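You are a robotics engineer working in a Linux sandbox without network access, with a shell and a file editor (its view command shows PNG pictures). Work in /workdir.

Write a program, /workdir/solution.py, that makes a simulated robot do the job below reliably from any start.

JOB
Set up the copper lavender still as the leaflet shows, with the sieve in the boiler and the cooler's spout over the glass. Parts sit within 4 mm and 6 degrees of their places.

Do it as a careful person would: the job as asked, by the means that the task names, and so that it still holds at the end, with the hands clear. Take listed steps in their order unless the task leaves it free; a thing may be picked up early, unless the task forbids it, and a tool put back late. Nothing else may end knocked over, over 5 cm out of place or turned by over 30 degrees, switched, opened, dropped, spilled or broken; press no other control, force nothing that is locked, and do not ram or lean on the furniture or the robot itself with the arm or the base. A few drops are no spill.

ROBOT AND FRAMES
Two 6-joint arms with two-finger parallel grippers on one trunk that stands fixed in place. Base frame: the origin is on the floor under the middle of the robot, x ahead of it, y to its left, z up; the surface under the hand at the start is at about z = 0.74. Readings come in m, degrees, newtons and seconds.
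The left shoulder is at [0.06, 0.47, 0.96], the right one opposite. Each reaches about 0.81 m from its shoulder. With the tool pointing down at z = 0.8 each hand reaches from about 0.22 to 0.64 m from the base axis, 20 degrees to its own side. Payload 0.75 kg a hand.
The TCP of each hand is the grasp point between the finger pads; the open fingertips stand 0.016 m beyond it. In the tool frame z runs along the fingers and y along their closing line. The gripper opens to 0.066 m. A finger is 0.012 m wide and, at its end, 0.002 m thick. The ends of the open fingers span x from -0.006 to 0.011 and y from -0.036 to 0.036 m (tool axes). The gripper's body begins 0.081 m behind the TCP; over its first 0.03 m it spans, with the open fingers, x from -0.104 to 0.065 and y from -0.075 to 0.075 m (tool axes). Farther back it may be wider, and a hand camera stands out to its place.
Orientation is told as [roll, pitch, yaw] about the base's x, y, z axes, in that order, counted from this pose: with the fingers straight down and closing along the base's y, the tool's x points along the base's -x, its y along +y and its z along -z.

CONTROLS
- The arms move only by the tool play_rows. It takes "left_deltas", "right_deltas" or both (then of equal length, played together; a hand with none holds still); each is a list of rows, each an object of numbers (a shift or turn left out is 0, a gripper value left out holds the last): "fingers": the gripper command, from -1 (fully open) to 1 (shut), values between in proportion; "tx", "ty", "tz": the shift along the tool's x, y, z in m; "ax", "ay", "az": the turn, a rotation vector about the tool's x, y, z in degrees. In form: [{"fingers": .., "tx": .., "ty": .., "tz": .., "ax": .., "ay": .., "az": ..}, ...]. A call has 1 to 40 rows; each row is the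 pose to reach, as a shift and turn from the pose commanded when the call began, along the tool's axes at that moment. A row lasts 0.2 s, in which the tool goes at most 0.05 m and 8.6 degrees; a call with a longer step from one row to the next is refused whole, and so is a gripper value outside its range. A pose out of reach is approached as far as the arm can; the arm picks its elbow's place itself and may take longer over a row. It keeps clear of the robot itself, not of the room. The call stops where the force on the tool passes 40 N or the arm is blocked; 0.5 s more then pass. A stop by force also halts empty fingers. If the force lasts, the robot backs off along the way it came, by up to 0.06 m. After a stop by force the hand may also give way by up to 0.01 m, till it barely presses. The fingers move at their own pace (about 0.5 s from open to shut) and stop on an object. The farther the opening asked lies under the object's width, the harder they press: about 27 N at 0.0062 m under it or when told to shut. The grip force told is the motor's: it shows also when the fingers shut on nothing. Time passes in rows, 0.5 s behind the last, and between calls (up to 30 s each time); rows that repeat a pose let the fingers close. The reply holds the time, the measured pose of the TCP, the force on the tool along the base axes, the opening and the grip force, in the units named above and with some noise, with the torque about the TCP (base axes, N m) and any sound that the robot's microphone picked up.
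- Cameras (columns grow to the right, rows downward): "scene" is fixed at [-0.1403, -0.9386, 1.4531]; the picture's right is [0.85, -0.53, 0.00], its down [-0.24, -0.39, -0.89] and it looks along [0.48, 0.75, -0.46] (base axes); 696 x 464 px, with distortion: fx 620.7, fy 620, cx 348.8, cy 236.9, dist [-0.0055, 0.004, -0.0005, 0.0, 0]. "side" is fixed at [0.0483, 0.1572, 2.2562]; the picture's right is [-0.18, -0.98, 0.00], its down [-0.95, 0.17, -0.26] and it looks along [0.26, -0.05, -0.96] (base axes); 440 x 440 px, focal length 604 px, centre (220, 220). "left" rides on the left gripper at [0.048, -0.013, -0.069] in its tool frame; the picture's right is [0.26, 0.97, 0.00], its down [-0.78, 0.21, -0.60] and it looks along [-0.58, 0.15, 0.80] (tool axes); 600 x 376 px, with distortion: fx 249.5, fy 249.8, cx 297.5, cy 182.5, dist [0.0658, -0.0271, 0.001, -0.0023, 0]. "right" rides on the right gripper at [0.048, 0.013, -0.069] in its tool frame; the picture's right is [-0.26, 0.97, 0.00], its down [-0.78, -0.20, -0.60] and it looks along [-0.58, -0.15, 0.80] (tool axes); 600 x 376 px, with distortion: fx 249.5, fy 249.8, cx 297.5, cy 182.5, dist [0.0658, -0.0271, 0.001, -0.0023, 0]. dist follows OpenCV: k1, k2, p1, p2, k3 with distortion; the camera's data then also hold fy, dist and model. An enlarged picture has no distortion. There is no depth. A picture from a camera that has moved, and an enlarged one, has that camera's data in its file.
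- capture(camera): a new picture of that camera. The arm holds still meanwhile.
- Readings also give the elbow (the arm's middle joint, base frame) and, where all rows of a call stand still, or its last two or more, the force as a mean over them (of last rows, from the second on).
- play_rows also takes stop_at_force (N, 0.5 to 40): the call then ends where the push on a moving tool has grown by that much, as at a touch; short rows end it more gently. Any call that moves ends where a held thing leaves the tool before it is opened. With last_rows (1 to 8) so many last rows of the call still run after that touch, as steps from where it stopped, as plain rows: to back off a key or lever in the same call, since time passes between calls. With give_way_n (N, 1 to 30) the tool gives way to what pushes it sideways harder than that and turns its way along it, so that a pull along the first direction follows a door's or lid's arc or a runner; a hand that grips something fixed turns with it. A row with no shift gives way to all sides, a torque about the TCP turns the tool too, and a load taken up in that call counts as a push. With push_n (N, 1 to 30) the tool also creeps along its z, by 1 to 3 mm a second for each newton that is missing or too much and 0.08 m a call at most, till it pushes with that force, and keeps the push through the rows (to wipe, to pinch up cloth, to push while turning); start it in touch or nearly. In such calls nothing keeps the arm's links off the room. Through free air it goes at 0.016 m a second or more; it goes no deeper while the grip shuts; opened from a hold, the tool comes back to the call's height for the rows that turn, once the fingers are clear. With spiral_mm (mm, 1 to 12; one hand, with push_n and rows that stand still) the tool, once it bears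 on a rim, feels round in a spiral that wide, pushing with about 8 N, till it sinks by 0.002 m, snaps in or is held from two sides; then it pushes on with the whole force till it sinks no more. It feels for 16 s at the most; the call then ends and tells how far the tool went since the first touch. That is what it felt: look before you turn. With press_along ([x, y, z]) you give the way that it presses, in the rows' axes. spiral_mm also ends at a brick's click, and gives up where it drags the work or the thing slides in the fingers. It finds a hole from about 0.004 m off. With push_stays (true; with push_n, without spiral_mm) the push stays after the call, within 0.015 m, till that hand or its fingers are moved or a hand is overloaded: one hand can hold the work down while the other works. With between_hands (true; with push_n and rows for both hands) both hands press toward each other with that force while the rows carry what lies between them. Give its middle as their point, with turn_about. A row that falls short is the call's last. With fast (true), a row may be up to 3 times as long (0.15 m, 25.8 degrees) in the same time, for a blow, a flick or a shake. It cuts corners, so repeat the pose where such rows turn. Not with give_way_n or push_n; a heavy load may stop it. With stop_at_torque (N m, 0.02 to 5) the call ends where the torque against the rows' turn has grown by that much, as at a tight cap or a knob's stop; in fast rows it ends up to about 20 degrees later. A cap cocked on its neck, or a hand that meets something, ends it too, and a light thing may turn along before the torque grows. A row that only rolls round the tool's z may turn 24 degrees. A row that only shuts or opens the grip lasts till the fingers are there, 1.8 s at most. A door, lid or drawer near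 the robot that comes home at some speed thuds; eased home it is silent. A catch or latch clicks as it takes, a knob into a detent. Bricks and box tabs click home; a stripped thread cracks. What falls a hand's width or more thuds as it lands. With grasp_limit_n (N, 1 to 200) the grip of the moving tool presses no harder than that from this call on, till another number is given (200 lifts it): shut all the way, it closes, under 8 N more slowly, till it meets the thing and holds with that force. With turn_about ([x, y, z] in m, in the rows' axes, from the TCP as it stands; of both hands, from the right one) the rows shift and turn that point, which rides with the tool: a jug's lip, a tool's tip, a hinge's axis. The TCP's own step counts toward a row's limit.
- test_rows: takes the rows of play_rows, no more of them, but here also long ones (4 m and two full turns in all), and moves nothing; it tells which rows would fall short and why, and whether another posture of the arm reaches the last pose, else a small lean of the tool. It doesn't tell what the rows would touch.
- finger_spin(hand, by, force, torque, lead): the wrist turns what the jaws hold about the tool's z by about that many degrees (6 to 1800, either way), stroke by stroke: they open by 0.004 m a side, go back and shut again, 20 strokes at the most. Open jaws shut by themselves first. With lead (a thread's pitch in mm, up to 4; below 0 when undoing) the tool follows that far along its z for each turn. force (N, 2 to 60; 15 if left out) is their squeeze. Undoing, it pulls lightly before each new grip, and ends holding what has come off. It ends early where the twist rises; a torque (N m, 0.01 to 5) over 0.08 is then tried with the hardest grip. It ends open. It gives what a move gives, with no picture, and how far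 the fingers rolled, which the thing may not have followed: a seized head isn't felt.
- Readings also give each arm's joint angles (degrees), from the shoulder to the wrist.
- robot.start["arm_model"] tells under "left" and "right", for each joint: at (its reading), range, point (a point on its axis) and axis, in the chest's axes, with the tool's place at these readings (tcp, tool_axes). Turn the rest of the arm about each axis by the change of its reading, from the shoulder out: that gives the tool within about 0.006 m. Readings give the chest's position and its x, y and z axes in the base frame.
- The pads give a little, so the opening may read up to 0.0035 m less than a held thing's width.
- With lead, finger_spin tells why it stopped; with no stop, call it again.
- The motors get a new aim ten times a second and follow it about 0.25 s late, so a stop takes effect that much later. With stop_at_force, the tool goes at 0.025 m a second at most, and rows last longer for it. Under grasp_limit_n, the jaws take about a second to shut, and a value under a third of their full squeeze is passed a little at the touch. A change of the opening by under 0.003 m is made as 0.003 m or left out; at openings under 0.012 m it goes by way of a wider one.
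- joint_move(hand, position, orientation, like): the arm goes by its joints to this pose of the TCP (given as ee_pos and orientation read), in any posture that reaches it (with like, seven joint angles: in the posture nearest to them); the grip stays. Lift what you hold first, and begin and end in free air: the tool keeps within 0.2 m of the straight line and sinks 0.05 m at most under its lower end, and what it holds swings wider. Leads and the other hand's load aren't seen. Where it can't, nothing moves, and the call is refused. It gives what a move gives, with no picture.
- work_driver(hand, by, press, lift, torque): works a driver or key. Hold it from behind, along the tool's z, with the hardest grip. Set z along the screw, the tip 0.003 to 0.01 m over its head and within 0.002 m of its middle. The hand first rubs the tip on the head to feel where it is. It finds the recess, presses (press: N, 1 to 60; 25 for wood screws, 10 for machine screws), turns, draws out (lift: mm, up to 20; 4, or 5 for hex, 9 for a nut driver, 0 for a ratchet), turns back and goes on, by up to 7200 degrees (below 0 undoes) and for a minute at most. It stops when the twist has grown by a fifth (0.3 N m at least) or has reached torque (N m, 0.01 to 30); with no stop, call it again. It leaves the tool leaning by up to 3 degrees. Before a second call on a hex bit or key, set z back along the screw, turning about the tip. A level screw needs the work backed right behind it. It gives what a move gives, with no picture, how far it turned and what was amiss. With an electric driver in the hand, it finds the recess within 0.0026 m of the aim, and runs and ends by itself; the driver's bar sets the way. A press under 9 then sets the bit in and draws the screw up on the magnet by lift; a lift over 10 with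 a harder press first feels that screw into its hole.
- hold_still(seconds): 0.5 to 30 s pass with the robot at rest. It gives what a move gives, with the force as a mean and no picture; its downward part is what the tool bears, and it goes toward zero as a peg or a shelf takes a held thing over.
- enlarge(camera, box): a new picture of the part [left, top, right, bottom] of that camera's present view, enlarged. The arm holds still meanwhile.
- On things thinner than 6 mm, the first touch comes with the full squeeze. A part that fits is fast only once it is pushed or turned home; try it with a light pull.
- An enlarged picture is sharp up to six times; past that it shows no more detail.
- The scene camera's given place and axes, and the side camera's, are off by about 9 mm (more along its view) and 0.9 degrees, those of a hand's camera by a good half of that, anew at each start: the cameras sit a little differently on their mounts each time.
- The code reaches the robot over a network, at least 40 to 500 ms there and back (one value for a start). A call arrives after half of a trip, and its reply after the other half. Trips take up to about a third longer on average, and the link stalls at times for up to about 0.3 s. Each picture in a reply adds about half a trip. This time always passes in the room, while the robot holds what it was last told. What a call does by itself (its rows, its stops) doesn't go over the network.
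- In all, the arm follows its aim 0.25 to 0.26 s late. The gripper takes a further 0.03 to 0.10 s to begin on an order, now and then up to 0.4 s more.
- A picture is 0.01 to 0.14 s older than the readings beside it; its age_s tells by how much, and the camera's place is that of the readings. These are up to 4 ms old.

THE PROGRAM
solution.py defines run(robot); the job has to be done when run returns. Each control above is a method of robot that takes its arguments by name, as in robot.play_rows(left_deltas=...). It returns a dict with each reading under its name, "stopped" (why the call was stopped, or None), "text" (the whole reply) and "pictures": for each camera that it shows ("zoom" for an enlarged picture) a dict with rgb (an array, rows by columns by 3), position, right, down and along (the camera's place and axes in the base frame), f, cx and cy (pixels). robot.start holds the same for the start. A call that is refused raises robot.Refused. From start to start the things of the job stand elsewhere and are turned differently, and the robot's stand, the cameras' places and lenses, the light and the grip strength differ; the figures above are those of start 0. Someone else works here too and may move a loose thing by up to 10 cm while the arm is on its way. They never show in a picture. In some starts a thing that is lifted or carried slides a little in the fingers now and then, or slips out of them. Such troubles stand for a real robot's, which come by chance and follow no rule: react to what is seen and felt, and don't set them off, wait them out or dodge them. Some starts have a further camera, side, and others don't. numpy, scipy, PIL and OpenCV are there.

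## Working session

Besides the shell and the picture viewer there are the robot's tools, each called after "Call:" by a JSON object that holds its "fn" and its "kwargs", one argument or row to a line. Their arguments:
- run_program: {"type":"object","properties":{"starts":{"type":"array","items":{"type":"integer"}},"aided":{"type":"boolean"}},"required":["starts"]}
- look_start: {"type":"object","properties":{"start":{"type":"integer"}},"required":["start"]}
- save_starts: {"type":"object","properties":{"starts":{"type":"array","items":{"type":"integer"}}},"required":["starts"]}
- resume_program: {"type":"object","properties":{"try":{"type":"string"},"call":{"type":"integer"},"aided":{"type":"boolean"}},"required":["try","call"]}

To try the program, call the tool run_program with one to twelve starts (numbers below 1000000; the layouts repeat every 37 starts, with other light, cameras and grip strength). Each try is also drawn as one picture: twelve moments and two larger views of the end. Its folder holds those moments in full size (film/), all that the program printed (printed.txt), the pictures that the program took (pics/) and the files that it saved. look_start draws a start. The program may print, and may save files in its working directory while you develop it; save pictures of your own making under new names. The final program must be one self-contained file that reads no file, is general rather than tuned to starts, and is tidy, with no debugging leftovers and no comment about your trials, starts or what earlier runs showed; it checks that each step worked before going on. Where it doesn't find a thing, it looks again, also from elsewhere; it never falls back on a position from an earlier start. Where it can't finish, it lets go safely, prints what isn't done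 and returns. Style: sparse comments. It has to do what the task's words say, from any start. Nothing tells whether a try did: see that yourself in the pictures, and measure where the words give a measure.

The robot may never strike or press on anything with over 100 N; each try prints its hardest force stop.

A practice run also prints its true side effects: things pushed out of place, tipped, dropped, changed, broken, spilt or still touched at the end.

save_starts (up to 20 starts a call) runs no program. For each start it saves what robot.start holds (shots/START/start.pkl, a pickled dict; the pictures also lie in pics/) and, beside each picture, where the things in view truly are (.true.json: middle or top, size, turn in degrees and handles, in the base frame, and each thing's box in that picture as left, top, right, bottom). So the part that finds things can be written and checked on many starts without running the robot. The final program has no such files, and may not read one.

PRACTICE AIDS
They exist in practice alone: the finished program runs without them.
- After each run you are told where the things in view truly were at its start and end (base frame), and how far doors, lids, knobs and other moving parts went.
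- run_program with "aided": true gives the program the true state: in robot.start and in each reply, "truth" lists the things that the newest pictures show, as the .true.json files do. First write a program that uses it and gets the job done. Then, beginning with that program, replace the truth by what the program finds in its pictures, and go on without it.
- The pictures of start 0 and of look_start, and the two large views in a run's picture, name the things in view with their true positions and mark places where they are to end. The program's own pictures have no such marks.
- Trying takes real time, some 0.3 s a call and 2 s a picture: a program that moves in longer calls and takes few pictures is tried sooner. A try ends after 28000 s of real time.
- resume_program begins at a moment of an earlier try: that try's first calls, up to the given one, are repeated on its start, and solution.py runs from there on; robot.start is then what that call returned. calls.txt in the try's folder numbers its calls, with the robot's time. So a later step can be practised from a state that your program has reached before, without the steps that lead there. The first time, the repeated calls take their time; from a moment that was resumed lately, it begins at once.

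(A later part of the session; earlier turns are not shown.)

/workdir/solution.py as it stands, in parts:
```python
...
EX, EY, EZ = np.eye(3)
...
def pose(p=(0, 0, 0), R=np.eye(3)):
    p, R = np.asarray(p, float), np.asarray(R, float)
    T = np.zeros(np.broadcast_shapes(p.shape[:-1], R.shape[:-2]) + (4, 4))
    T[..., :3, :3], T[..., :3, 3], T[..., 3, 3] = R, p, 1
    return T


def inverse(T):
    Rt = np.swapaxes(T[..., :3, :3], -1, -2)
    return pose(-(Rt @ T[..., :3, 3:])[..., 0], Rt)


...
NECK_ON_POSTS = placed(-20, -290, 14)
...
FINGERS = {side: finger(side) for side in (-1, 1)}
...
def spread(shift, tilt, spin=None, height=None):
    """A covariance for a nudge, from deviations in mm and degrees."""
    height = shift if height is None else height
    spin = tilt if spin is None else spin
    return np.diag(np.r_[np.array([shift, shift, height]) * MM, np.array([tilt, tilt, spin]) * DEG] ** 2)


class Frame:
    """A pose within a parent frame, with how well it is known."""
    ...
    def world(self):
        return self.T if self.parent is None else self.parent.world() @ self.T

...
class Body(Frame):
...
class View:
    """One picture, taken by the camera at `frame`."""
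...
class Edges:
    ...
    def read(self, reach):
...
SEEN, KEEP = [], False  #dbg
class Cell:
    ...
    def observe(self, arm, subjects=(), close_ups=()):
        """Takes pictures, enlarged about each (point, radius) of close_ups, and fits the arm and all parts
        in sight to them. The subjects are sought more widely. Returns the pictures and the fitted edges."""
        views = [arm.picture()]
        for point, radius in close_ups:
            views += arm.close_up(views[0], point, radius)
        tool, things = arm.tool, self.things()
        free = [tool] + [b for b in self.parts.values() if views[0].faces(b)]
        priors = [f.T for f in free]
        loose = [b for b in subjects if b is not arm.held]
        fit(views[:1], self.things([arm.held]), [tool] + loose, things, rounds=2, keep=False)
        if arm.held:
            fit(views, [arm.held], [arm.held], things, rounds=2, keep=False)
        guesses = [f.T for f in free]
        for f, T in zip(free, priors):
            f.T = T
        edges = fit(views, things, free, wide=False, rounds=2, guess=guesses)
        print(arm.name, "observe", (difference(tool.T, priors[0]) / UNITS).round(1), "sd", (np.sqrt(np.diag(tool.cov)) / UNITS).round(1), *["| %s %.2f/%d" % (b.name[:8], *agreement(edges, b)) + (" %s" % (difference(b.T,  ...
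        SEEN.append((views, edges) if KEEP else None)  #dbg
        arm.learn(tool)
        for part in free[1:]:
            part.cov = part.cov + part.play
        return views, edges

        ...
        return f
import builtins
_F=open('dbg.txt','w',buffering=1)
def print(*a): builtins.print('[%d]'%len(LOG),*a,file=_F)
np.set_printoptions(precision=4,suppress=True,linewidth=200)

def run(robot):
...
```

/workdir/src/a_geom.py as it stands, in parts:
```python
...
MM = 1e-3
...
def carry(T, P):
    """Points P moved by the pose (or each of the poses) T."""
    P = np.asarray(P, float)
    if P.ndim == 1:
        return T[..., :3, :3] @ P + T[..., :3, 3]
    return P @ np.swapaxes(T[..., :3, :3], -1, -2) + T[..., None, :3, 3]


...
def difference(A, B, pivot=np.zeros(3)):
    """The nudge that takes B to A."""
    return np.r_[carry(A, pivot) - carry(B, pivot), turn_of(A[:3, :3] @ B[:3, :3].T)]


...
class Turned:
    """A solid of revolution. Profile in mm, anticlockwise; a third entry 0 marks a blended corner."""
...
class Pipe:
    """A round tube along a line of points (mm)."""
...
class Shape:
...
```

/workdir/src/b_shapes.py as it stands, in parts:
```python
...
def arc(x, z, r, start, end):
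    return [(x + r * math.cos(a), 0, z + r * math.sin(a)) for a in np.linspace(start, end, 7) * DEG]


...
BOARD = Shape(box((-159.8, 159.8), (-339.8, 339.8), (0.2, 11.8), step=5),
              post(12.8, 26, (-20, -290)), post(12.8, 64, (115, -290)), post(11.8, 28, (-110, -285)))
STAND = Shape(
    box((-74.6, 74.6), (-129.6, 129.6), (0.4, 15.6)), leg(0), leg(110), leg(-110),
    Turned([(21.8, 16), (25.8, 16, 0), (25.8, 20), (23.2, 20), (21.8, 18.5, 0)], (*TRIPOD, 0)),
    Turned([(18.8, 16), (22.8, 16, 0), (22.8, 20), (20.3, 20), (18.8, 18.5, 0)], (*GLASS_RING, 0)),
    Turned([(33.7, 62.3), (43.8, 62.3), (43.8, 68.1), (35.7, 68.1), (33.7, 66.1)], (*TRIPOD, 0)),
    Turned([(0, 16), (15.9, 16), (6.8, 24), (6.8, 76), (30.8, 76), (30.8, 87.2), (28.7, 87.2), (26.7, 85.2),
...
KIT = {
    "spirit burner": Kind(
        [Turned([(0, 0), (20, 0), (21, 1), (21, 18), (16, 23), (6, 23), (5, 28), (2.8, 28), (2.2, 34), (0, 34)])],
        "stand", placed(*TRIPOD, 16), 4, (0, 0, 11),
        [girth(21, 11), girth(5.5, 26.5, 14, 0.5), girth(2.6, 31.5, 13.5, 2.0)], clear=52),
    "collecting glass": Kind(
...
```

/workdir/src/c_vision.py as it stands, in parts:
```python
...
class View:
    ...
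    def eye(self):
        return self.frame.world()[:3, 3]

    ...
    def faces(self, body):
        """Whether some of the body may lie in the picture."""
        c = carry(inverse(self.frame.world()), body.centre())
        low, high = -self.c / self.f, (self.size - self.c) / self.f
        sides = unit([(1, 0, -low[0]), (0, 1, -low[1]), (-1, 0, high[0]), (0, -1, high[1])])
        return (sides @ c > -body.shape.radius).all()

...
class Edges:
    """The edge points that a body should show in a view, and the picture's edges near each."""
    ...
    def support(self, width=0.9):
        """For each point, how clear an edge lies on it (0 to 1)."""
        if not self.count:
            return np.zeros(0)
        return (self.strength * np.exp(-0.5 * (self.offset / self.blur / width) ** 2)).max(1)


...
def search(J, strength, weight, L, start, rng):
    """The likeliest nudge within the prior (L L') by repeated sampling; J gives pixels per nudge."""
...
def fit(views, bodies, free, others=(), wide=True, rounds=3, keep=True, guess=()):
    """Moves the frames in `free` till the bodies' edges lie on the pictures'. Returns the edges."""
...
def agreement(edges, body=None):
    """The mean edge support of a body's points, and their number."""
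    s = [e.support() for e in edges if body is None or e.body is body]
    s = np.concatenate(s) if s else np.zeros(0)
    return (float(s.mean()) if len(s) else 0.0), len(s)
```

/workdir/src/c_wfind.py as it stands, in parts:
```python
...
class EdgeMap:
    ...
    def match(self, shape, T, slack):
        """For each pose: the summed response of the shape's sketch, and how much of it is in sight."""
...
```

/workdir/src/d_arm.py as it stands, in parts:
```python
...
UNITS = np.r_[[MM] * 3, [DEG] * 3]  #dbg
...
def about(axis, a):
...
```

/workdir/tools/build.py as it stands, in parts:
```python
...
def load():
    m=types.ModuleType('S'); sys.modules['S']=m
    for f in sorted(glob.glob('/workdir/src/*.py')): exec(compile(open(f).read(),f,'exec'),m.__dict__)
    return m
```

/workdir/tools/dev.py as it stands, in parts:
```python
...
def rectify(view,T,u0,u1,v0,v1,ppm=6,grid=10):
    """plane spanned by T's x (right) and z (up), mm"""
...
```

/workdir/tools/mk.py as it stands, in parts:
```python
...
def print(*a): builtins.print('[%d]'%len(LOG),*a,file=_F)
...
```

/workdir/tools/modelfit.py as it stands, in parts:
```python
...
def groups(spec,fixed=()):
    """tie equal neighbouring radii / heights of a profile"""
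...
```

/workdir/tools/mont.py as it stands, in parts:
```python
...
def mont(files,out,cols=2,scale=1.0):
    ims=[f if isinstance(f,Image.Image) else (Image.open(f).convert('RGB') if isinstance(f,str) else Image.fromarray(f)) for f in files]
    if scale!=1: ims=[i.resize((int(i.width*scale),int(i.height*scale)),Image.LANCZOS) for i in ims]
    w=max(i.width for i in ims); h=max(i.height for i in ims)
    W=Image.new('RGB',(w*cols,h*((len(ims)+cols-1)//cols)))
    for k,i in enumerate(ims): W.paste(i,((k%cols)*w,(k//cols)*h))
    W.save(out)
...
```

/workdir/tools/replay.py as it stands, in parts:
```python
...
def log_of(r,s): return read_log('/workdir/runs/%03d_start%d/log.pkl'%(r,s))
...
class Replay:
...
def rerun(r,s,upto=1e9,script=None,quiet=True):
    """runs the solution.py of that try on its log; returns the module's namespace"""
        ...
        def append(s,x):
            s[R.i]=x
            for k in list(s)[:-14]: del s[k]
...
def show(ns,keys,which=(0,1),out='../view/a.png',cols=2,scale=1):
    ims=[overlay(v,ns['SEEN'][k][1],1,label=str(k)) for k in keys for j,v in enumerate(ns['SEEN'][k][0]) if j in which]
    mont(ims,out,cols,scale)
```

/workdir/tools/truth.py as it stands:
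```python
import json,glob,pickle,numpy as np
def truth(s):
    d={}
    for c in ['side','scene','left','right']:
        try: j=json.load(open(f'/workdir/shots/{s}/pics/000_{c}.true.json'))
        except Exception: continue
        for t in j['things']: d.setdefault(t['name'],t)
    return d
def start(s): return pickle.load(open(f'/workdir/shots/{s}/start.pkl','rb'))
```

View /workdir/runs/011_start0/film.png

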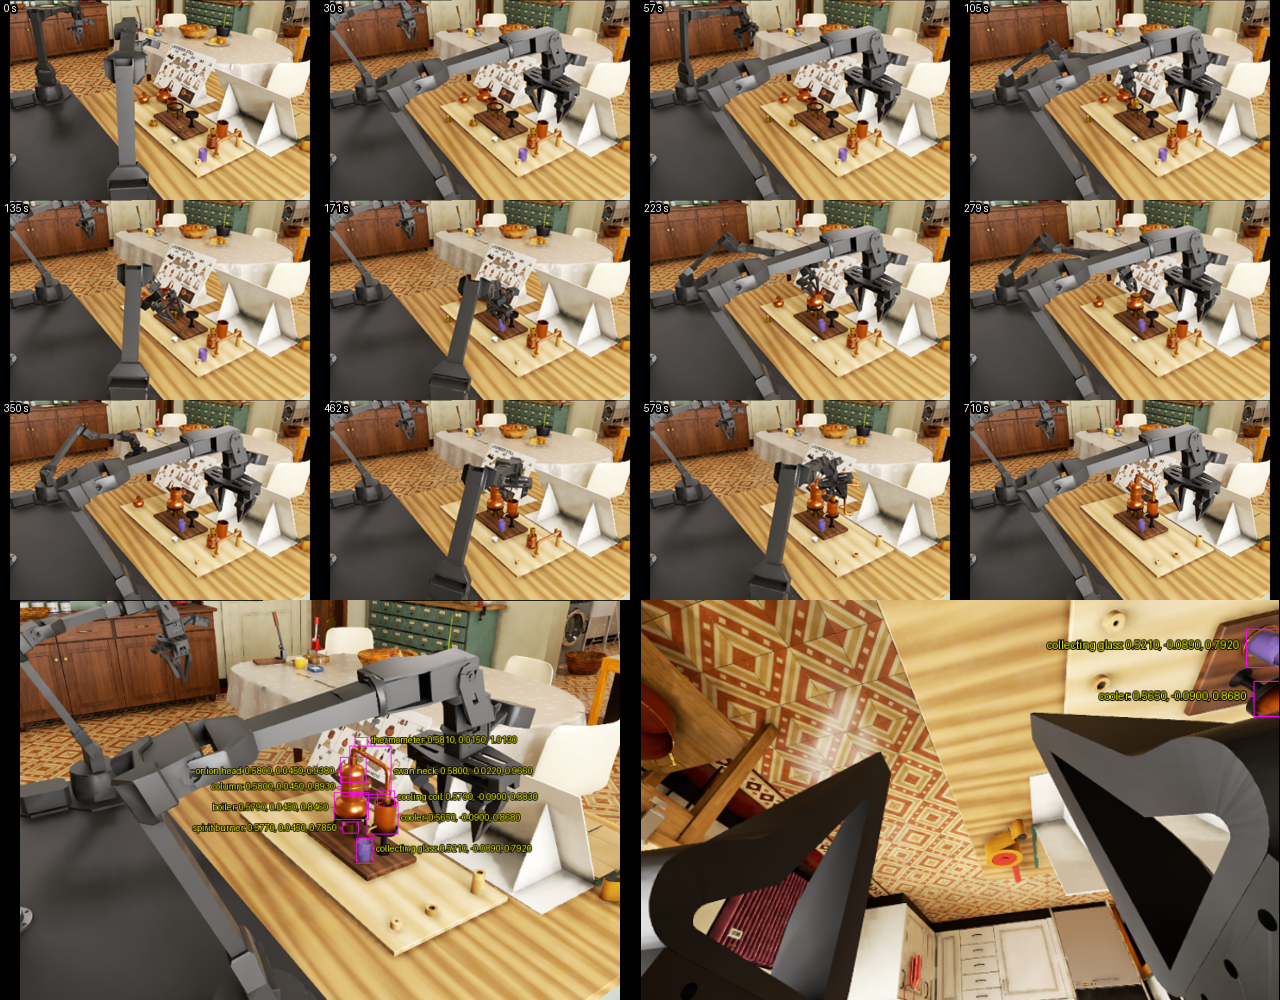

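```bash
cd /workdir; cat runs/011_start0/printed.txt | head -40; ls shots | wc -l; python - <<'E'
import sys; sys.path.insert(0,'tools')
from truth import *
import json
for n,t in truth(0).items(): print(t)
E
```

```text
40
{'name': 'spirit burner', 'centre': [0.444, 0.043, 0.769], 'size': [0.042, 0.042, 0.034], 'yaw': -78.0, 'tilt': 0, 'foot_top_z': [0.752, 0.786], 'box': [228, 218, 244, 235]}
{'name': 'boiler', 'centre': [0.645, 0.255, 0.784], 'size': [0.088, 0.088, 0.064], 'yaw': -90.0, 'tilt': 0, 'foot_top_z': [0.752, 0.816], 'box': [126, 149, 160, 183]}
{'name': 'sieve', 'centre': [0.363, 0.164, 0.757], 'size': [0.046, 0.046, 0.034], 'yaw': -142.0, 'tilt': 0, 'foot_top_z': [0.74, 0.774], 'box': [186, 257, 204, 275]}
{'name': 'column', 'centre': [0.64, 0.16, 0.775], 'size': [0.056, 0.055, 0.046], 'yaw': 109.0, 'tilt': 0, 'foot_top_z': [0.752, 0.798], 'box': [168, 148, 190, 174]}
{'name': 'onion head', 'centre': [0.532, 0.291, 0.782], 'size': [0.063, 0.061, 0.06], 'yaw': 179.0, 'tilt': 0, 'foot_top_z': [0.752, 0.812], 'box': [123, 197, 148, 221]}
{'name': 'cooler', 'centre': [0.647, -0.21, 0.788], 'size': [0.053, 0.078, 0.072], 'yaw': -90.0, 'tilt': 0, 'foot_top_z': [0.752, 0.824], 'box': [304, 115, 328, 153]}
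{'name': 'cooling coil', 'centre': [0.562, -0.248, 0.799], 'size': [0.043, 0.043, 0.094], 'yaw': 35.0, 'tilt': 0, 'foot_top_z': [0.752, 0.846], 'box': [327, 150, 347, 174]}
{'name': 'swan neck', 'centre': [0.598, -0.31, 0.802], 'size': [0.153, 0.018, 0.096], 'yaw': -180.0, 'tilt': 0, 'foot_top_z': [0.754, 0.85], 'box': [350, 115, 368, 176]}
{'name': 'thermometer', 'centre': [0.443, -0.141, 0.765], 'size': [0.03, 0.03, 0.026], 'yaw': -46.0, 'tilt': 0, 'foot_top_z': [0.752, 0.778], 'box': [301, 207, 313, 220]}
{'name': 'collecting glass', 'centre': [0.47, -0.296, 0.776], 'size': [0.036, 0.036, 0.048], 'yaw': -168.0, 'tilt': 0, 'foot_top_z': [0.752, 0.8], 'box': [354, 184, 372, 203]}
{'name': 'still stand', 'centre': [0.56, -0.02, 0.795], 'size': [0.26, 0.15, 0.087], 'yaw': -90.0, 'tilt': 0, 'foot_top_z': [0.752, 0.839], 'box': [198, 146, 306, 216]}
{'name': 'lavender still board', 'centre': [0.55, -0.02, 0.772], 'size': [0.68, 0.32, 0.064], 'yaw': -90.0, 'tilt': 0, 'foot_top_z': [0.74, 0.804], 'box': [117, 111, 392, 266]}
```

```bash
cd /workdir; python - <<'E'
import re,collections
import numpy as np
for run in ['011_start0','011_start12']:
    held=None; by=collections.defaultdict(list)
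    for l in open(f'runs/{run}/dbg.txt'):
        m=re.search(r'closed (\w+)',l)
        if m: held=l.split('closed ')[1][:8]; print('\n',held,end=': ')
        if 'misfit' in l: held=None
        if 'observe' in l:
            for p in l.split('|')[1:]:
                m=re.match(r' (.{5,8}) (\d\.\d+)/(\d+)(.*)',p)
                n,s,c,rest=m.groups()
                if held and held.startswith(n) and '[' in rest: print(s+'/'+c,re.sub(r'\s+',' ',rest),end=' ')
                elif int(c)>30: by[n].append((float(s),int(c)))
    print()
    for n,v in by.items(): print(n,len(v),sorted(v)[:5],np.median([x[0] for x in v]))
E
```

```text
 spirit b: 0.70/281  [-0.9 0.2 0.4 -0.3 -0.4 0.1] 0.52/281  [-0. 0. -0.1 -0.2 -0.4 0.1] 0.47/162  [-0.1 0.1 0. -0.1 -0.4 0.1] 0.48/149  [-0. -0. -0.1 0. -0.1 -0. ] 0.54/218  [-0.6 -0.3 0.4 0.1 -0.1 -0. ] 
 collecti: 0.66/313  [ 0.2 0.1 0.1 -0.4 0. 0.1] 0.58/315  [ 0.1 -0. -0.1 0.1 -0. -0. ] 0.59/314  [ 0. 0. -0. 0. 0. -0.] 0.61/312  [ 0. 0. -0. 0. 0. -0.] 0.58/326  [ 1.2 0.9 0.4 -0. -0.2 0. ] 
 boiler 0: 0.52/705  [ 0.7 0.2 -0.8 -0.2 0.1 0.1] 0.61/704  [-0. -0.1 -0. 0.1 -0.1 -0.1] 0.61/701  [ 0. -0. -0. 0. -0. -0.] 0.61/701  [ 0. -0. -0. 0. 0.1 -0. ] 0.61/728  [ 0.8 0.6 -2.1 0. -0. 0. ] 
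 sieve 0.: 0.52/287  [ 0.4 0.1 -0.9 0. -0. -0. ] 0.45/290  [ 0.2 -0.1 -0.3 -0.2 -0.1 0.1] 0.50/287  [-0.1 -0. 0. 0. 0. -0. ] 0.51/170  [-0.2 0.1 0.2 0.2 0.3 -0.1] 0.51/170  [ 0.2 0.4 0.4 -0.2 0.1 0. ] 
 column 0: 0.56/667  [-0.2 0.1 -0.2 0.1 -0. -0.1] 0.55/660  [ 0. -0.1 0. 0.1 0.1 -0. ] 0.57/664  [ 0. 0. -0. 0. 0. -0.] 0.60/642  [-0. -0. -0. 0. -0. -0.] 0.50/652  [ 0.2 -0.4 0.5 0.2 0. 0. ] 
 onion he: 0.62/295  [-0. 0. -0.8 0.2 -0.2 0.2] 0.54/300  [ 0.1 0.7 0. -1. 0.3 -1. ] 0.54/300  [ 0. 0. 0. -0. 0. -0.] 0.54/300  [-0. -0. -0. 0. -0.1 0. ] 0.56/386  [ 0.8 -0.3 -0.1 -0.9 -0.1 -0. ] 
 cooler 0: 0.58/626  [-0.2 0. 0.1 -0. -0. -0.1] 0.59/619  [ 0.2 -0.1 -0.1 -0.5 0. -0.8] 0.63/619  [-0. -0. -0. -0. -0. 0.] 0.63/616  [ 0.1 -0. -0.1 -0.2 0.1 -0.3] 0.72/581  [-0.3 0.5 -0.9 -0. -0. -0.1] 
 cooling : 0.50/604  [-0.2 0.1 0.4 0.4 -0.1 -0.5] 0.46/611  [-0.2 -0.2 0.4 -0.4 0. 0.5] 0.44/607  [ 0.4 -0.4 0.5 0.4 0.9 0.4] 0.45/614  [ 0. -0.1 0.1 0. 0. 0.2] 0.43/511  [-0.2 -0.1 -0. -0.4 -0.4 0.3] 0.41/412  [-0.2 0.8 -0.9 -0.7 -1. -0.7] 0.43/490  [ 0.8 -0.7 -0.8 -1.2 -0.2 1.1] 
 swan nec: 0.67/277  [ 0.9 0.2 -0.7 0.9 1.5 0.8] 0.67/269  [ 0.3 0.4 -1.2 -0.3 0.5 0.2] 0.61/261  [ 0.6 -0. -0.5 0.3 1.2 0.4] 0.63/266  [ 0.9 -0.3 -0.8 1.2 3. 0.3] 0.60/413  [-2.7 0.7 2. 1.5 3.1 1.4] 
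 swan nec: 0.57/300  [ 1.1 0.7 -1.9 -0.5 2.3 0.4] 0.58/303  [ 0.2 0. -0.1 -0. 0.5 0.1] 0.59/301  [ 0.2 0. -0.4 -0. 0.4 0.1] 0.60/284  [ 1.1 -0.5 -0.2 1.4 2.6 0.7] 0.61/431  [-0.3 0.3 -0.4 -2.2 3.1 -0.3] 
 thermome: 0.63/159  [ 0.2 0.2 -0.7 -0.5 -0.4 0.9] 0.57/160  [ 0.1 -0. -0.1 0.1 0. -0.1] 0.55/160  [-0. -0. -0. 0. -0.1 -0. ] 0.55/114  [ 0.1 0.1 -0.2 -0. 0.2 0. ] 0.56/156  [ 0.3 -0.7 -0.6 -0.1 -0. -0. ] 
board 111 [(0.38, 70), (0.43, 100), (0.47, 149), (0.47, 155), (0.48, 209)] 0.73
stand 92 [(0.39, 202), (0.43, 491), (0.44, 189), (0.47, 489), (0.47, 552)] 0.56
sieve 10 [(0.26, 31), (0.29, 35), (0.31, 43), (0.33, 39), (0.35, 38)] 0.4
thermome 20 [(0.33, 32), (0.39, 33), (0.42, 31), (0.46, 34), (0.47, 84)] 0.58
cooling  40 [(0.17, 100), (0.27, 253), (0.27, 395), (0.3, 104), (0.3, 308)] 0.405
onion he 26 [(0.01, 32), (0.15, 88), (0.31, 59), (0.32, 64), (0.35, 63)] 0.52
column 39 [(0.11, 132), (0.24, 208), (0.25, 92), (0.25, 173), (0.26, 74)] 0.41
swan nec 37 [(0.06, 70), (0.3, 74), (0.32, 41), (0.32, 46), (0.41, 101)] 0.55
collecti 26 [(0.31, 61), (0.38, 105), (0.38, 195), (0.39, 198), (0.4, 199)] 0.48
cooler 42 [(0.37, 63), (0.39, 56), (0.41, 150), (0.43, 46), (0.45, 42)] 0.555
spirit b 13 [(0.27, 49), (0.39, 45), (0.41, 63), (0.45, 43), (0.52, 54)] 0.53
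boiler 46 [(0.35, 65), (0.39, 83), (0.44, 210), (0.45, 295), (0.47, 74)] 0.575

 spirit b: 0.66/266  [-0.6 0.1 0.3 -0.1 -0.2 0. ] 0.66/262  [-0.9 0.1 0.4 -0.5 -4.2 0.2] 0.56/172  [-0. 0. -0.1 -0.1 -0.1 0. ] 0.56/152  [-0.1 -0.2 0.1 0.7 -0.7 -0.2] 0.69/295  [ 1. -0.1 0.3 0. -0.1 0. ] 
 collecti: 0.78/264  [ 0.6 -0.3 -1.3 1.7 0.4 1. ] 0.68/264  [ 0.1 0. -0.1 -0. 0. -0. ] 0.66/264  [ 0. -0. -0. 0. 0. 0.] 0.68/264  [-0. 0. 0. -0.1 -0. -0. ] 0.59/257  [-0.2 0.3 -0. -0. 0.1 -0. ] 
 boiler 0: 0.61/891  [-0.1 0.1 -0.4 0. 0.1 0. ] 0.20/890  [ 0.8 -0.3 -0.3 0.3 1.2 0.2] 0.21/880  [ 0.9 -0.4 -0.6 1.6 1.1 0.2] 
board 30 [(0.46, 292), (0.46, 526), (0.5, 179), (0.51, 432), (0.52, 297)] 0.795
stand 28 [(0.49, 153), (0.49, 242), (0.49, 401), (0.5, 483), (0.51, 524)] 0.59
boiler 5 [(0.38, 61), (0.57, 931), (0.59, 444), (0.6, 142), (0.62, 927)] 0.59
column 16 [(0.4, 38), (0.42, 80), (0.44, 77), (0.44, 88), (0.47, 252)] 0.515
sieve 8 [(0.52, 39), (0.53, 114), (0.57, 117), (0.63, 110), (0.64, 142)] 0.635
spirit b 8 [(0.28, 37), (0.46, 65), (0.52, 66), (0.53, 41), (0.55, 31)] 0.54
cooler 2 [(0.62, 131), (0.7, 36)] 0.6599999999999999
swan nec 1 [(0.66, 78)] 0.66
thermome 3 [(0.46, 83), (0.49, 33), (0.53, 56)] 0.49
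cooling  4 [(0.37, 595), (0.55, 131), (0.57, 231), (0.59, 52)] 0.56
onion he 3 [(0.46, 50), (0.57, 182), (0.66, 68)] 0.57
collecti 4 [(0.57, 179), (0.7, 263), (0.72, 279), (0.78, 132)] 0.71
```

```bash
cd /workdir/tools; export OMP_NUM_THREADS=1 OPENBLAS_NUM_THREADS=1; cat > n2.py <<'E'
from replay import *
ns=rerun(11,0,413)
print(list(ns['SEEN']))
import pickle
ks=list(ns['SEEN'])
show(ns,ks[-11:-9]+ks[-6:-5]+ks[-1:],which=(0,1),cols=2)
E
time python n2.py; cat modelfit.py | head -70
```

```text
end
[359, 362, 365, 371, 374, 377, 381, 384, 386, 392, 396, 400, 407, 412]
from dev import *
from zooms import zooms
import copy,pprint
def slab(x,y,z,c,step):
    return Hull([(i*(x-a),j*(y-b),h) for i in(-1,1) for j in(-1,1) for a,b,h in [(c,0,0),(0,c,0),(c,0,z-c),(0,c,z-c),(c,c,z)]],step=step)
def bend(c,r,a0,a1): return [(c[0]+r*math.cos(a),0,c[1]+r*math.sin(a)) for a in np.linspace(a0,a1,7)*DEG]
def make(n,s):
    if n=='cooler': return Shape(Turned(s['p']),Pipe([(r,0,z) for r,z in s['s']],s['r'][0]))
    if n=='coil':
        R,r,z0,pitch,turns=s['h']; t=np.linspace(0,turns,150); return Shape(Turned(s['p']),Pipe(np.c_[R*np.cos(2*np.pi*t),HAND*R*np.sin(2*np.pi*t),z0+pitch*t],r))
    if n=='neck':
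        L,H,b,r,dz=s['t']; return Shape(Pipe([(0,0,13)]+bend((b,H-b),b,180,90)+bend((L-b,H-b),b,90,0)+[(L,0,dz+13)],r),Turned(s['c']),Turned(s['c'],(L,0,dz)),Turned(s['s'],(s['x'][0],0,0)))
    if n=='stand':
        a=s['a']; r0,z0,r1,r,an=s['l']; A=(a[0],a[1],0)
        return Shape(slab(*s['b'],3),Turned(s['r1'],A),Turned(s['t'],A),Turned(s['d'],(a[2],a[3],0)),Turned(s['r2'],(a[4],a[5],0)),
            *[Pipe([(a[0]+q*math.cos(w*DEG),a[1]+q*math.sin(w*DEG),z) for q,z in[(r0,z0),(r1,16)]],r) for w in(0,an,-an)])
    if n=='board':
        a=s['a']; return Shape(slab(*s['b'],6),Turned(s['p1'],(a[0],a[1],0)),Turned(s['p2'],(a[2],a[3],0)),Turned(s['p3'],(a[4],a[5],0)))
    return Shape(Turned(s['p']))
HAND=1
NAMES={'spirit burner':'burner','boiler':'boiler','sieve':'sieve','column':'column','onion head':'onion','cooler':'cooler','cooling coil':'coil','thermometer':'thermometer','collecting glass':'glass','swan neck':'neck','still stand':'stand','lavender still board':'board'}
HEIGHT=dict(burner=34,boiler=64,sieve=34,column=46,onion=60,cooler=72,coil=94,thermometer=26,glass=48)
def true_bodies(s,SH):
    """upright bodies only get exact poses; tilted ones are guessed"""
    T=truth(s); B={}; nk=T['swan neck']['centre']; c=np.array([round(nk[0]-0.0375,2),nk[1]+0.29])
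    B['stand']=Body('stand',SH['stand'],pose([*c,0.752])); B['board']=Body('board',SH['board'],pose([c[0]-0.01,c[1],0.74]))
    B['neck']=Body('neck',SH['neck'],pose([c[0]-0.03,c[1]-0.29,0.754]),cov=spread(.5,.3))
    for N,t in T.items():
        n=NAMES.get(N)
        if n not in HEIGHT: continue
        R=turn(EZ*t['yaw']*DEG); p=np.array(t['centre']); 
        if n=='cooler': R=R@turn(-EZ*np.pi/2)
        if t['tilt']==180: R=turn(EX*np.pi)
        mid=np.array([12.5 if n=='cooler' else 0,0,HEIGHT[n]/2])*MM
        b=Body(n,SH[n],pose(p-R@mid,R),cov=spread(.3,.02,.5 if n in('cooler','coil') else .01,.02)); b.tilt=t['tilt']; b.mid=mid; b.true=p; B[n]=b
    return B
def setup(SH,starts=(0,2,8,15,19,27)):
    out=[]
    for s in starts:
        B=true_bodies(s,SH); Z=zooms(s); cams={}; V={}
        up=[b for b in B.values() if getattr(b,'tilt',0) in(0,180)]
        for c in['scene','side']:
            cams[c]=cam=Frame(camera_pose(Z[c,'full']),cov=spread(8,0.7))
            for N,n in NAMES.items():
                if (c,N) in Z: V[c,n]=View(Z[c,N],cam)
            fit([View(Z[c,'full'],cam)],up,[cam]); cam.cov=cam.cov*9+spread(2,.1)
            fit([V[c,'board'],V[c,'stand']],up,[cam]); cam.cov=cam.cov*9+spread(1,.05)
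            fit([V[c,n] for n in('board','stand','neck','boiler','burner','onion') if (c,n) in V],up,[cam]); cam.cov=spread(8,0.7)
        for n,b in B.items():
            vs=[V[c,n] for c in cams if (c,n) in V]; best=None
            if getattr(b,'tilt',0) not in(0,180): opts=[turn(EZ*a*DEG)@turn(EY*b.tilt*DEG) for a in range(0,360,10)]; cov=spread(1,1,5)
            elif n=='coil': opts=[turn(EZ*a*DEG) for a in range(0,360,30)]; cov=spread(.3,.02,15,.02)
            else: continue
            for R in opts:
                b.T=pose(b.true-R@b.mid,R); b.cov=cov; a=agreement(fit(vs,[b],[b],up,rounds=2))[0]
                if best is None or a>best[0]: best=(a,b.T)
            b.T=best[1]; b.cov=spread(1,2,10) if b.tilt else spread(.3,.02,10,.02)
            if n=='coil' and b.tilt==0: print(s,'coil yaw',turn_of(b.T)[2]/DEG,truth(s)['cooling coil']['yaw'],best[0])
        out.append((s,B,cams,V))
    return out
def show(data,items,out='/workdir/view/a.png',cols=4):
    ims=[]
    for s0,c,n in items:
        s,B,cams,V=[d for d in data if d[0]==s0][0]
        E=[Edges(V[c,n],B[n],list(B.values()),4,5)]; ims.append(overlay(V[c,n],E,2,True,f'{s} {c} {n} {agreement(E)[0]:.2f}'))
    mont(ims,out,cols)
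def flat(x,path=()):
    if isinstance(x,dict): return [p for k in x for p in flat(x[k],path+(k,))]
    if isinstance(x,(list,tuple)):
        return [p for k in range(len(x)) for p in flat(x[k],path+(k,)) if not(isinstance(x,tuple) and k==2)]
real	0m47.391s
user	0m46.900s
sys	0m0.485s
```

View /workdir/view/a.png

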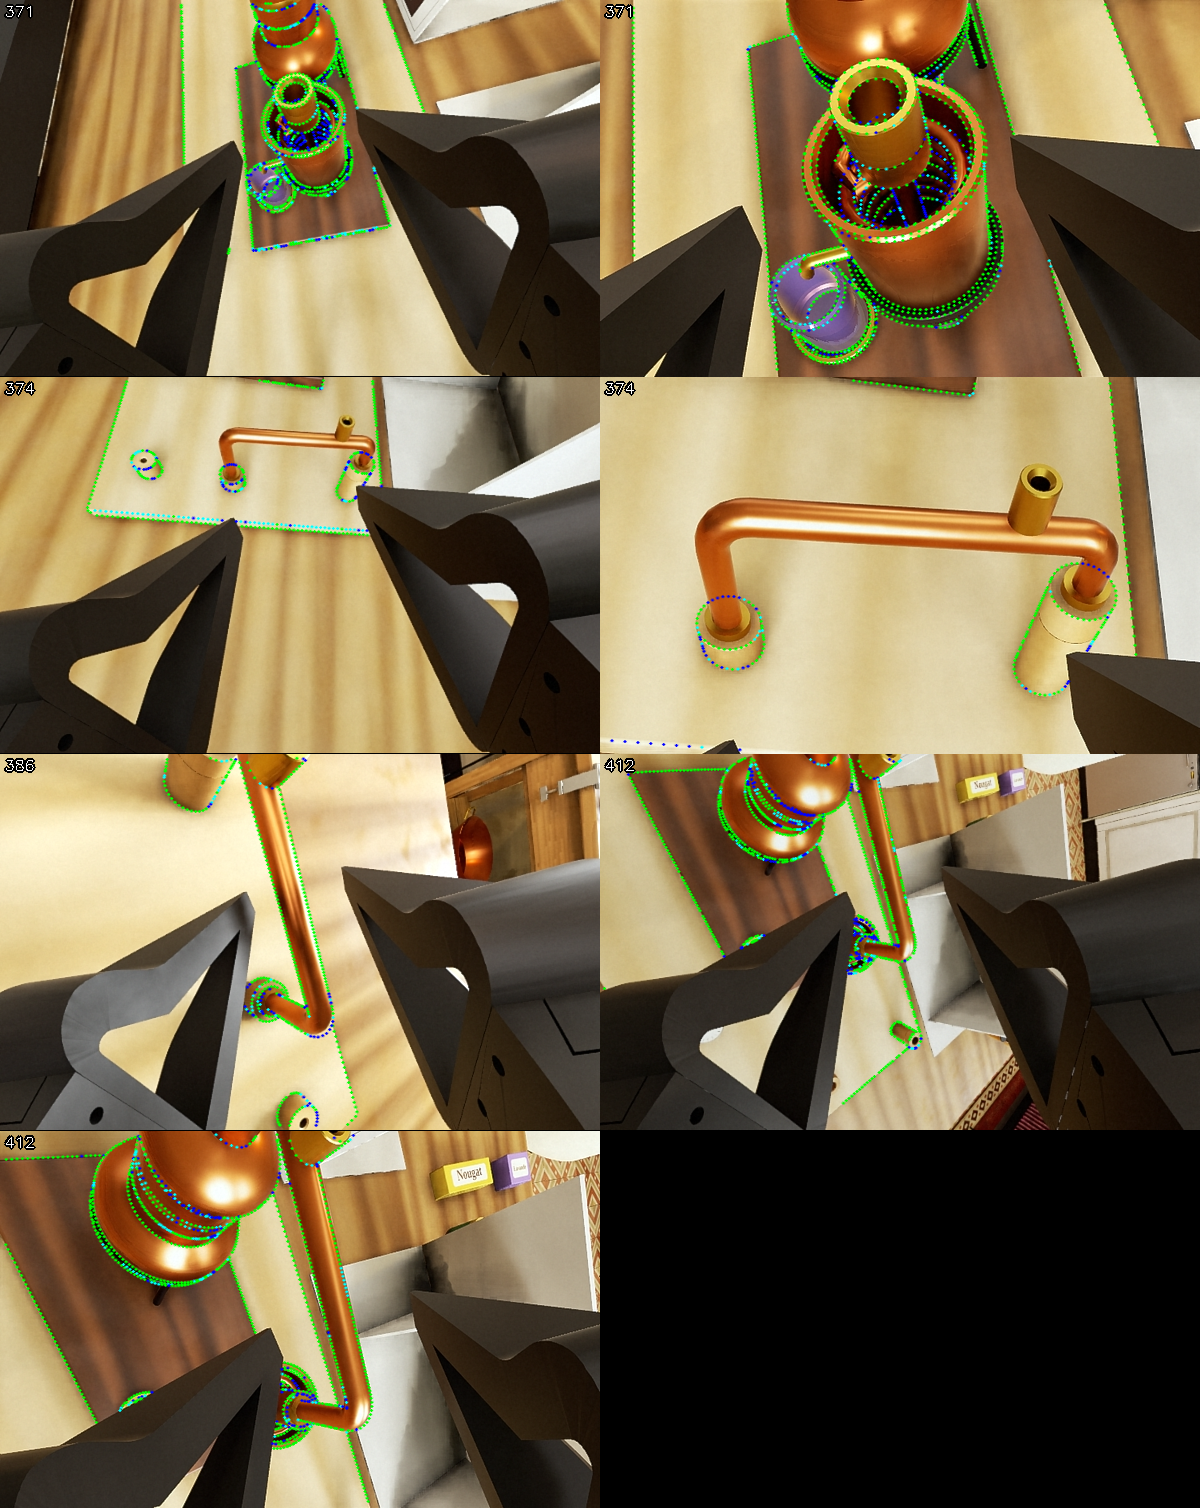

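```bash
cd /workdir/tools; export OMP_NUM_THREADS=1 OPENBLAS_NUM_THREADS=1; cat > n3.py <<'E'
from replay import *
import pickle
L=log_of(11,0); src=open('/workdir/runs/011_start0/solution.py').read()
src=src.replace("SEEN.append((views, edges) if KEEP else None)","SEEN.append(None); OUT.append((LOG_I(),arm.name,[v.frame.world() for v in views],tool.T,arm.opening,arm.held.name if arm.held else None,{b.name:b.world() for b in things}))")
src+="\nOUT=[]\nimport builtins\ndef LOG_I(): return list(SEEN)[-1]\n"
ns=rerun(11,0,script=src)
pickle.dump(ns['OUT'],open('/tmp/out11.pkl','wb'))
E
time python n3.py; cat > n4.py <<'E'
from replay import *
L=log_of(11,0); O=pickle.load(open('/tmp/out11.pkl','rb'))
def views(o):
    i,arm,Ws,tool,op,held,B=o; out=[]; tf=Frame(tool,cov=spread(1,.3))
    for k,W in enumerate(Ws):
        pic=list(L[i-len(Ws)+k][2]['pictures'].values())[0]; v=View(pic,Frame(inverse(tool)@W,tf))
        v.screens=[Body("finger", FINGERS[s], pose(EY * s * op / 2), tf) for s in (-1, 1)]; out.append(v)
    return out
if __name__=='__main__':
    print([(o[0],o[5]) for o in O if o[0]>370])
    ims=[]
    for o in O:
        if o[0] in(374,377,415,418):
            T=o[6]['board']@NECK_ON_POSTS if o[0]<400 else [p for p in O if p[0]==421 or p[0]>421][0][6]['swan neck']
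            ims.append(rectify(views(o)[1],T,-15,150,0,105,ppm=5))
    mont(ims,'../view/a.png',2)
E
python n4.py
```

```text
[(371, None), (374, None), (377, None), (381, None), (384, None), (386, None), (392, 'swan neck'), (396, 'swan neck'), (400, 'swan neck'), (407, 'swan neck'), (412, None), (415, None), (418, None), (422, None), (425, None), (427, None), (434, 'swan neck'), (437, 'swan neck'), (441, 'swan neck'), (444, 'swan neck'), (449, None), (452, None), (455, None), (459, None), (462, None), (464, None), (469, 'thermometer'), (472, 'thermometer'), (476, 'thermometer'), (481, 'thermometer'), (486, None)]
real	0m53.807s
user	0m53.317s
sys	0m0.524s
```

View /workdir/view/a.png

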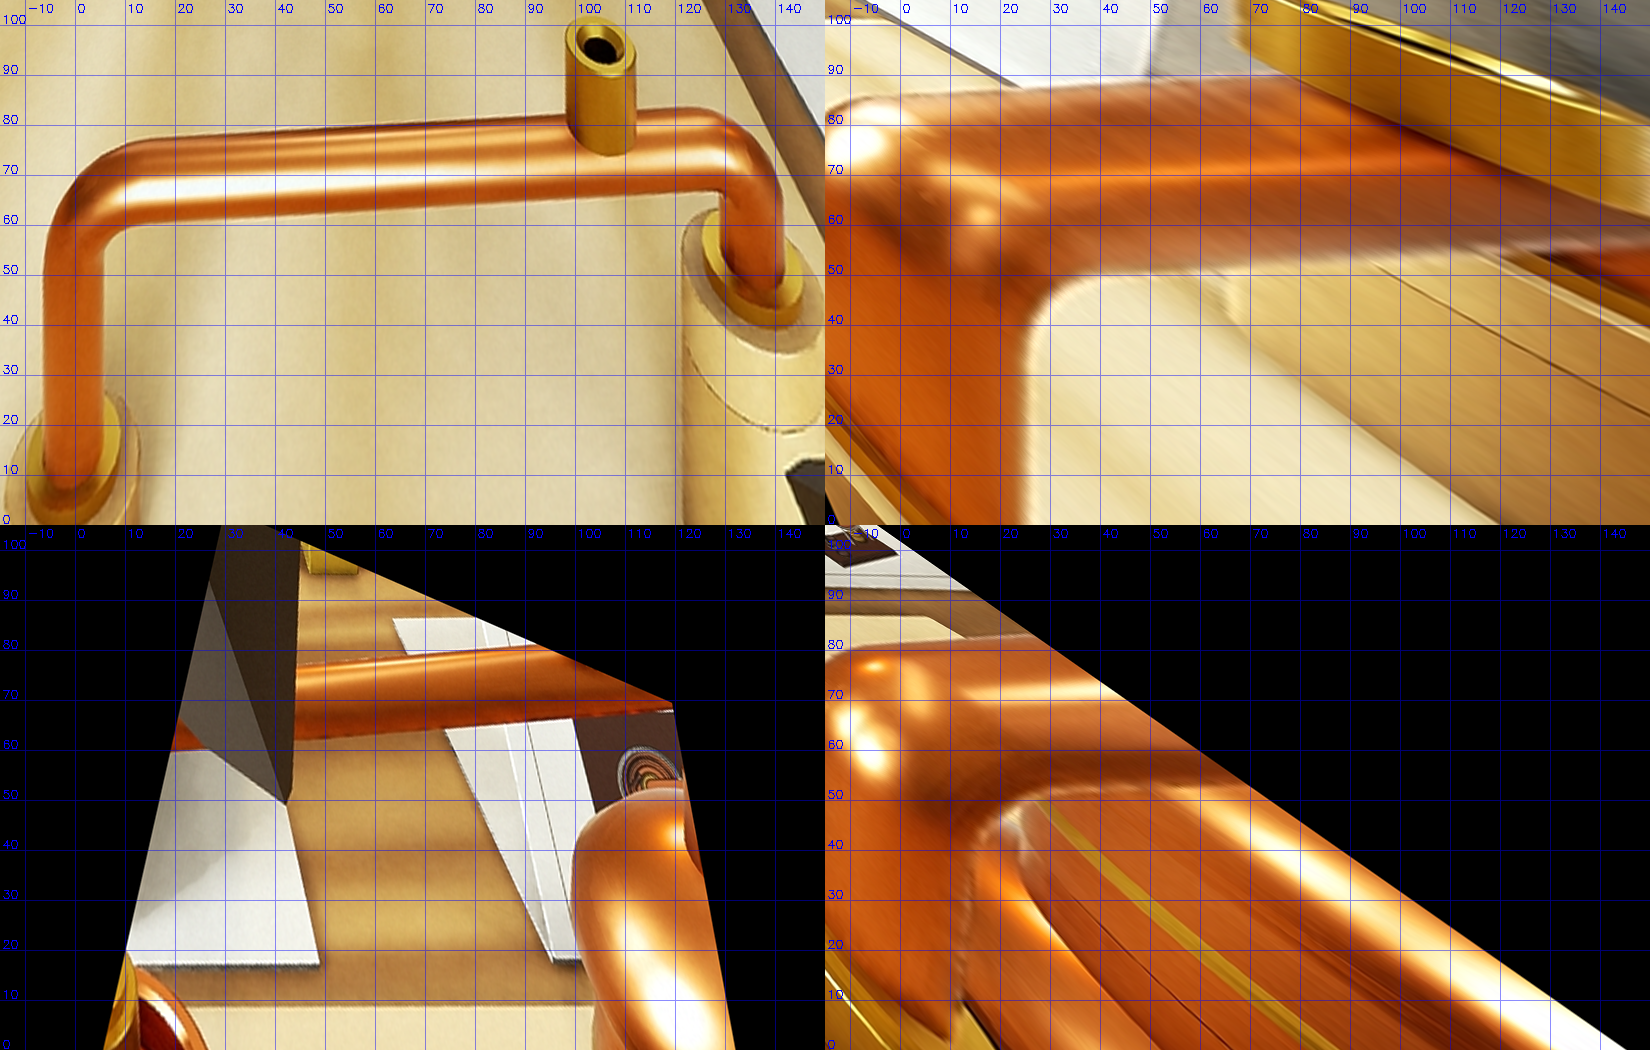

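```bash
cd /workdir/tools; export OMP_NUM_THREADS=1 OPENBLAS_NUM_THREADS=1; cat > n5.py <<'E'
from n4 import *
from scipy.optimize import minimize
names='r b1 z1 b2 z2 cr ct sr st sx'.split()
def make(p):
    r,b1,z1,b2,z2,cr,ct,sr,st,sx=p
    pl=lambda x,z: Turned([(0, 0), (4.5, 0), (6, 1.5), (6, 12), (cr, 12), (cr, ct), (0, ct)], (x, 0, z))
    return Shape(Pipe([(0,0,15)]+arc(b1,z1-b1,b1,180,93)+arc(135-b2,z2-b2,b2,93,0)+[(135,0,53)],r),pl(0,0),pl(135,38),
      Turned([(0, 79), (sr, 79, 0), (sr, st), (4.6, st), (3.2, st-1.8), (3.2, 80), (0, 80)], (sx, 0, 0)))
p=np.array([5.4,14,69,11,75,9,15.8,6.6,96,105.])
G=[]
for ids in([374,377,381,384,386],[412,415,418,422,425,427],[449,452,455,472,476,481,486]):
    os_=[o for o in O if o[0] in ids]; o=os_[-1]
    others=[Body('board',BOARD,o[6]['board']),Body('stand',STAND,o[6]['stand'])]+[Body(n,KIT[n].shape,o[6][n]) for n in('boiler','column','onion head','cooler','cooling coil')]
    if ids[0]==374: T=o[6]['board']@NECK_ON_POSTS
    else:
        a=carry(o[6]['cooling coil'],np.array([0,0,82.3])*MM); b=carry(o[6]['onion head'],np.array([0,0,48.2])*MM); R=about(2, math.atan2(b[1] - a[1], b[0] - a[0])); T=pose((a + b) / 2 - R @ np.array([67.5, 0, 19]) * MM, R)
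    G.append([Body('neck',make(p),T),T,[views(x) for x in os_],others])
def poses():
    for nk,T,V,others in G:
        nk.cov=spread(.7,.5); cams=[v[0].frame.parent for v in V]; cur=nk.T; nk.T=T
        for c in cams: c.cov=spread(1,.3)
        E=fit(sum(V,[]),[nk]+others,[nk]+cams,wide=False,rounds=2,guess=[cur]); print('  ',(difference(nk.T,T,nk.pivot)/UNITS).round(2),'%.3f'%agreement(E,nk)[0])
def score(p):
    sh=make(p); tot=[]
    for nk,T,V,others in G:
        nk.shape=sh
        for v in sum(V,[]):
            if v.faces(nk):
                e=Edges(v,nk,others+[nk],5); tot.append(e.support(1.0))
    return np.concatenate(tot).mean()
steps=np.array([.12,1.2,.5,1.2,.5,.25,.4,.15,.4,.4])
for it in range(5):
    score(p); poses(); s0=score(p)
    for k in range(len(p)):
        d=np.eye(len(p))[k]*steps[k]; a,c=score(p-d),score(p+d); cur=a+c-2*s0
        t=np.clip((a-c)/(2*cur),-1.2,1.2) if cur<0 else (1 if c>a else -1)
        s1=score(p+t*d)
        if s1>s0: p,s0=p+t*d,s1
    print(it,'%.3f'%s0,dict(zip(names,p.round(2).tolist())))
E
time python n5.py
```

```text
   [ 0.08 -0.24  0.3  -0.13 -0.07 -0.04] 0.615
   [ 0.13 -0.05  0.46 -0.16  0.01  0.03] 0.522
   [ 0.32 -0.25  0.41 -0.2   0.15  0.21] 0.484
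0 0.617 {'r': 5.54, 'b1': 15.44, 'z1': 69.21, 'b2': 9.56, 'z2': 75.24, 'cr': 9.0, 'ct': 16.2, 'sr': 6.71, 'st': 96.09, 'sx': 105.0}
   [ 0.02 -0.28  0.35 -0.07 -0.07 -0.  ] 0.681
   [ 0.18 -0.04  0.51 -0.13 -0.12 -0.07] 0.582
   [ 0.41 -0.21  0.55 -0.15  0.1   0.08] 0.536
1 0.662 {'r': 5.69, 'b1': 15.81, 'z1': 69.29, 'b2': 10.27, 'z2': 75.32, 'cr': 8.98, 'ct': 16.11, 'sr': 6.71, 'st': 95.94, 'sx': 105.0}
   [ 0.01 -0.26  0.34 -0.01 -0.06  0.01] 0.725
   [ 0.3   0.09  0.41 -0.07 -0.15 -0.13] 0.628
   [ 0.47 -0.14  0.48 -0.08  0.06  0.1 ] 0.592
2 0.677 {'r': 5.76, 'b1': 15.99, 'z1': 69.3, 'b2': 10.27, 'z2': 75.32, 'cr': 8.98, 'ct': 15.93, 'sr': 6.69, 'st': 95.85, 'sx': 105.04}
   [-0.03 -0.27  0.32  0.01 -0.07  0.02] 0.731
   [ 0.38  0.13  0.35 -0.1  -0.14 -0.18] 0.643
   [ 0.56 -0.09  0.38 -0.02  0.07  0.13] 0.607
3 0.680 {'r': 5.78, 'b1': 15.99, 'z1': 69.29, 'b2': 10.27, 'z2': 75.31, 'cr': 8.98, 'ct': 15.93, 'sr': 6.7, 'st': 95.84, 'sx': 105.09}
   [-0.04 -0.27  0.31  0.02 -0.08  0.01] 0.730
   [ 0.4   0.13  0.33 -0.1  -0.14 -0.2 ] 0.645
   [ 0.55 -0.09  0.36  0.01  0.11  0.14] 0.610
4 0.681 {'r': 5.78, 'b1': 15.99, 'z1': 69.29, 'b2': 10.27, 'z2': 75.3, 'cr': 8.98, 'ct': 15.93, 'sr': 6.7, 'st': 95.83, 'sx': 105.09}
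real	0m23.349s
user	0m23.145s
sys	0m0.180s
```

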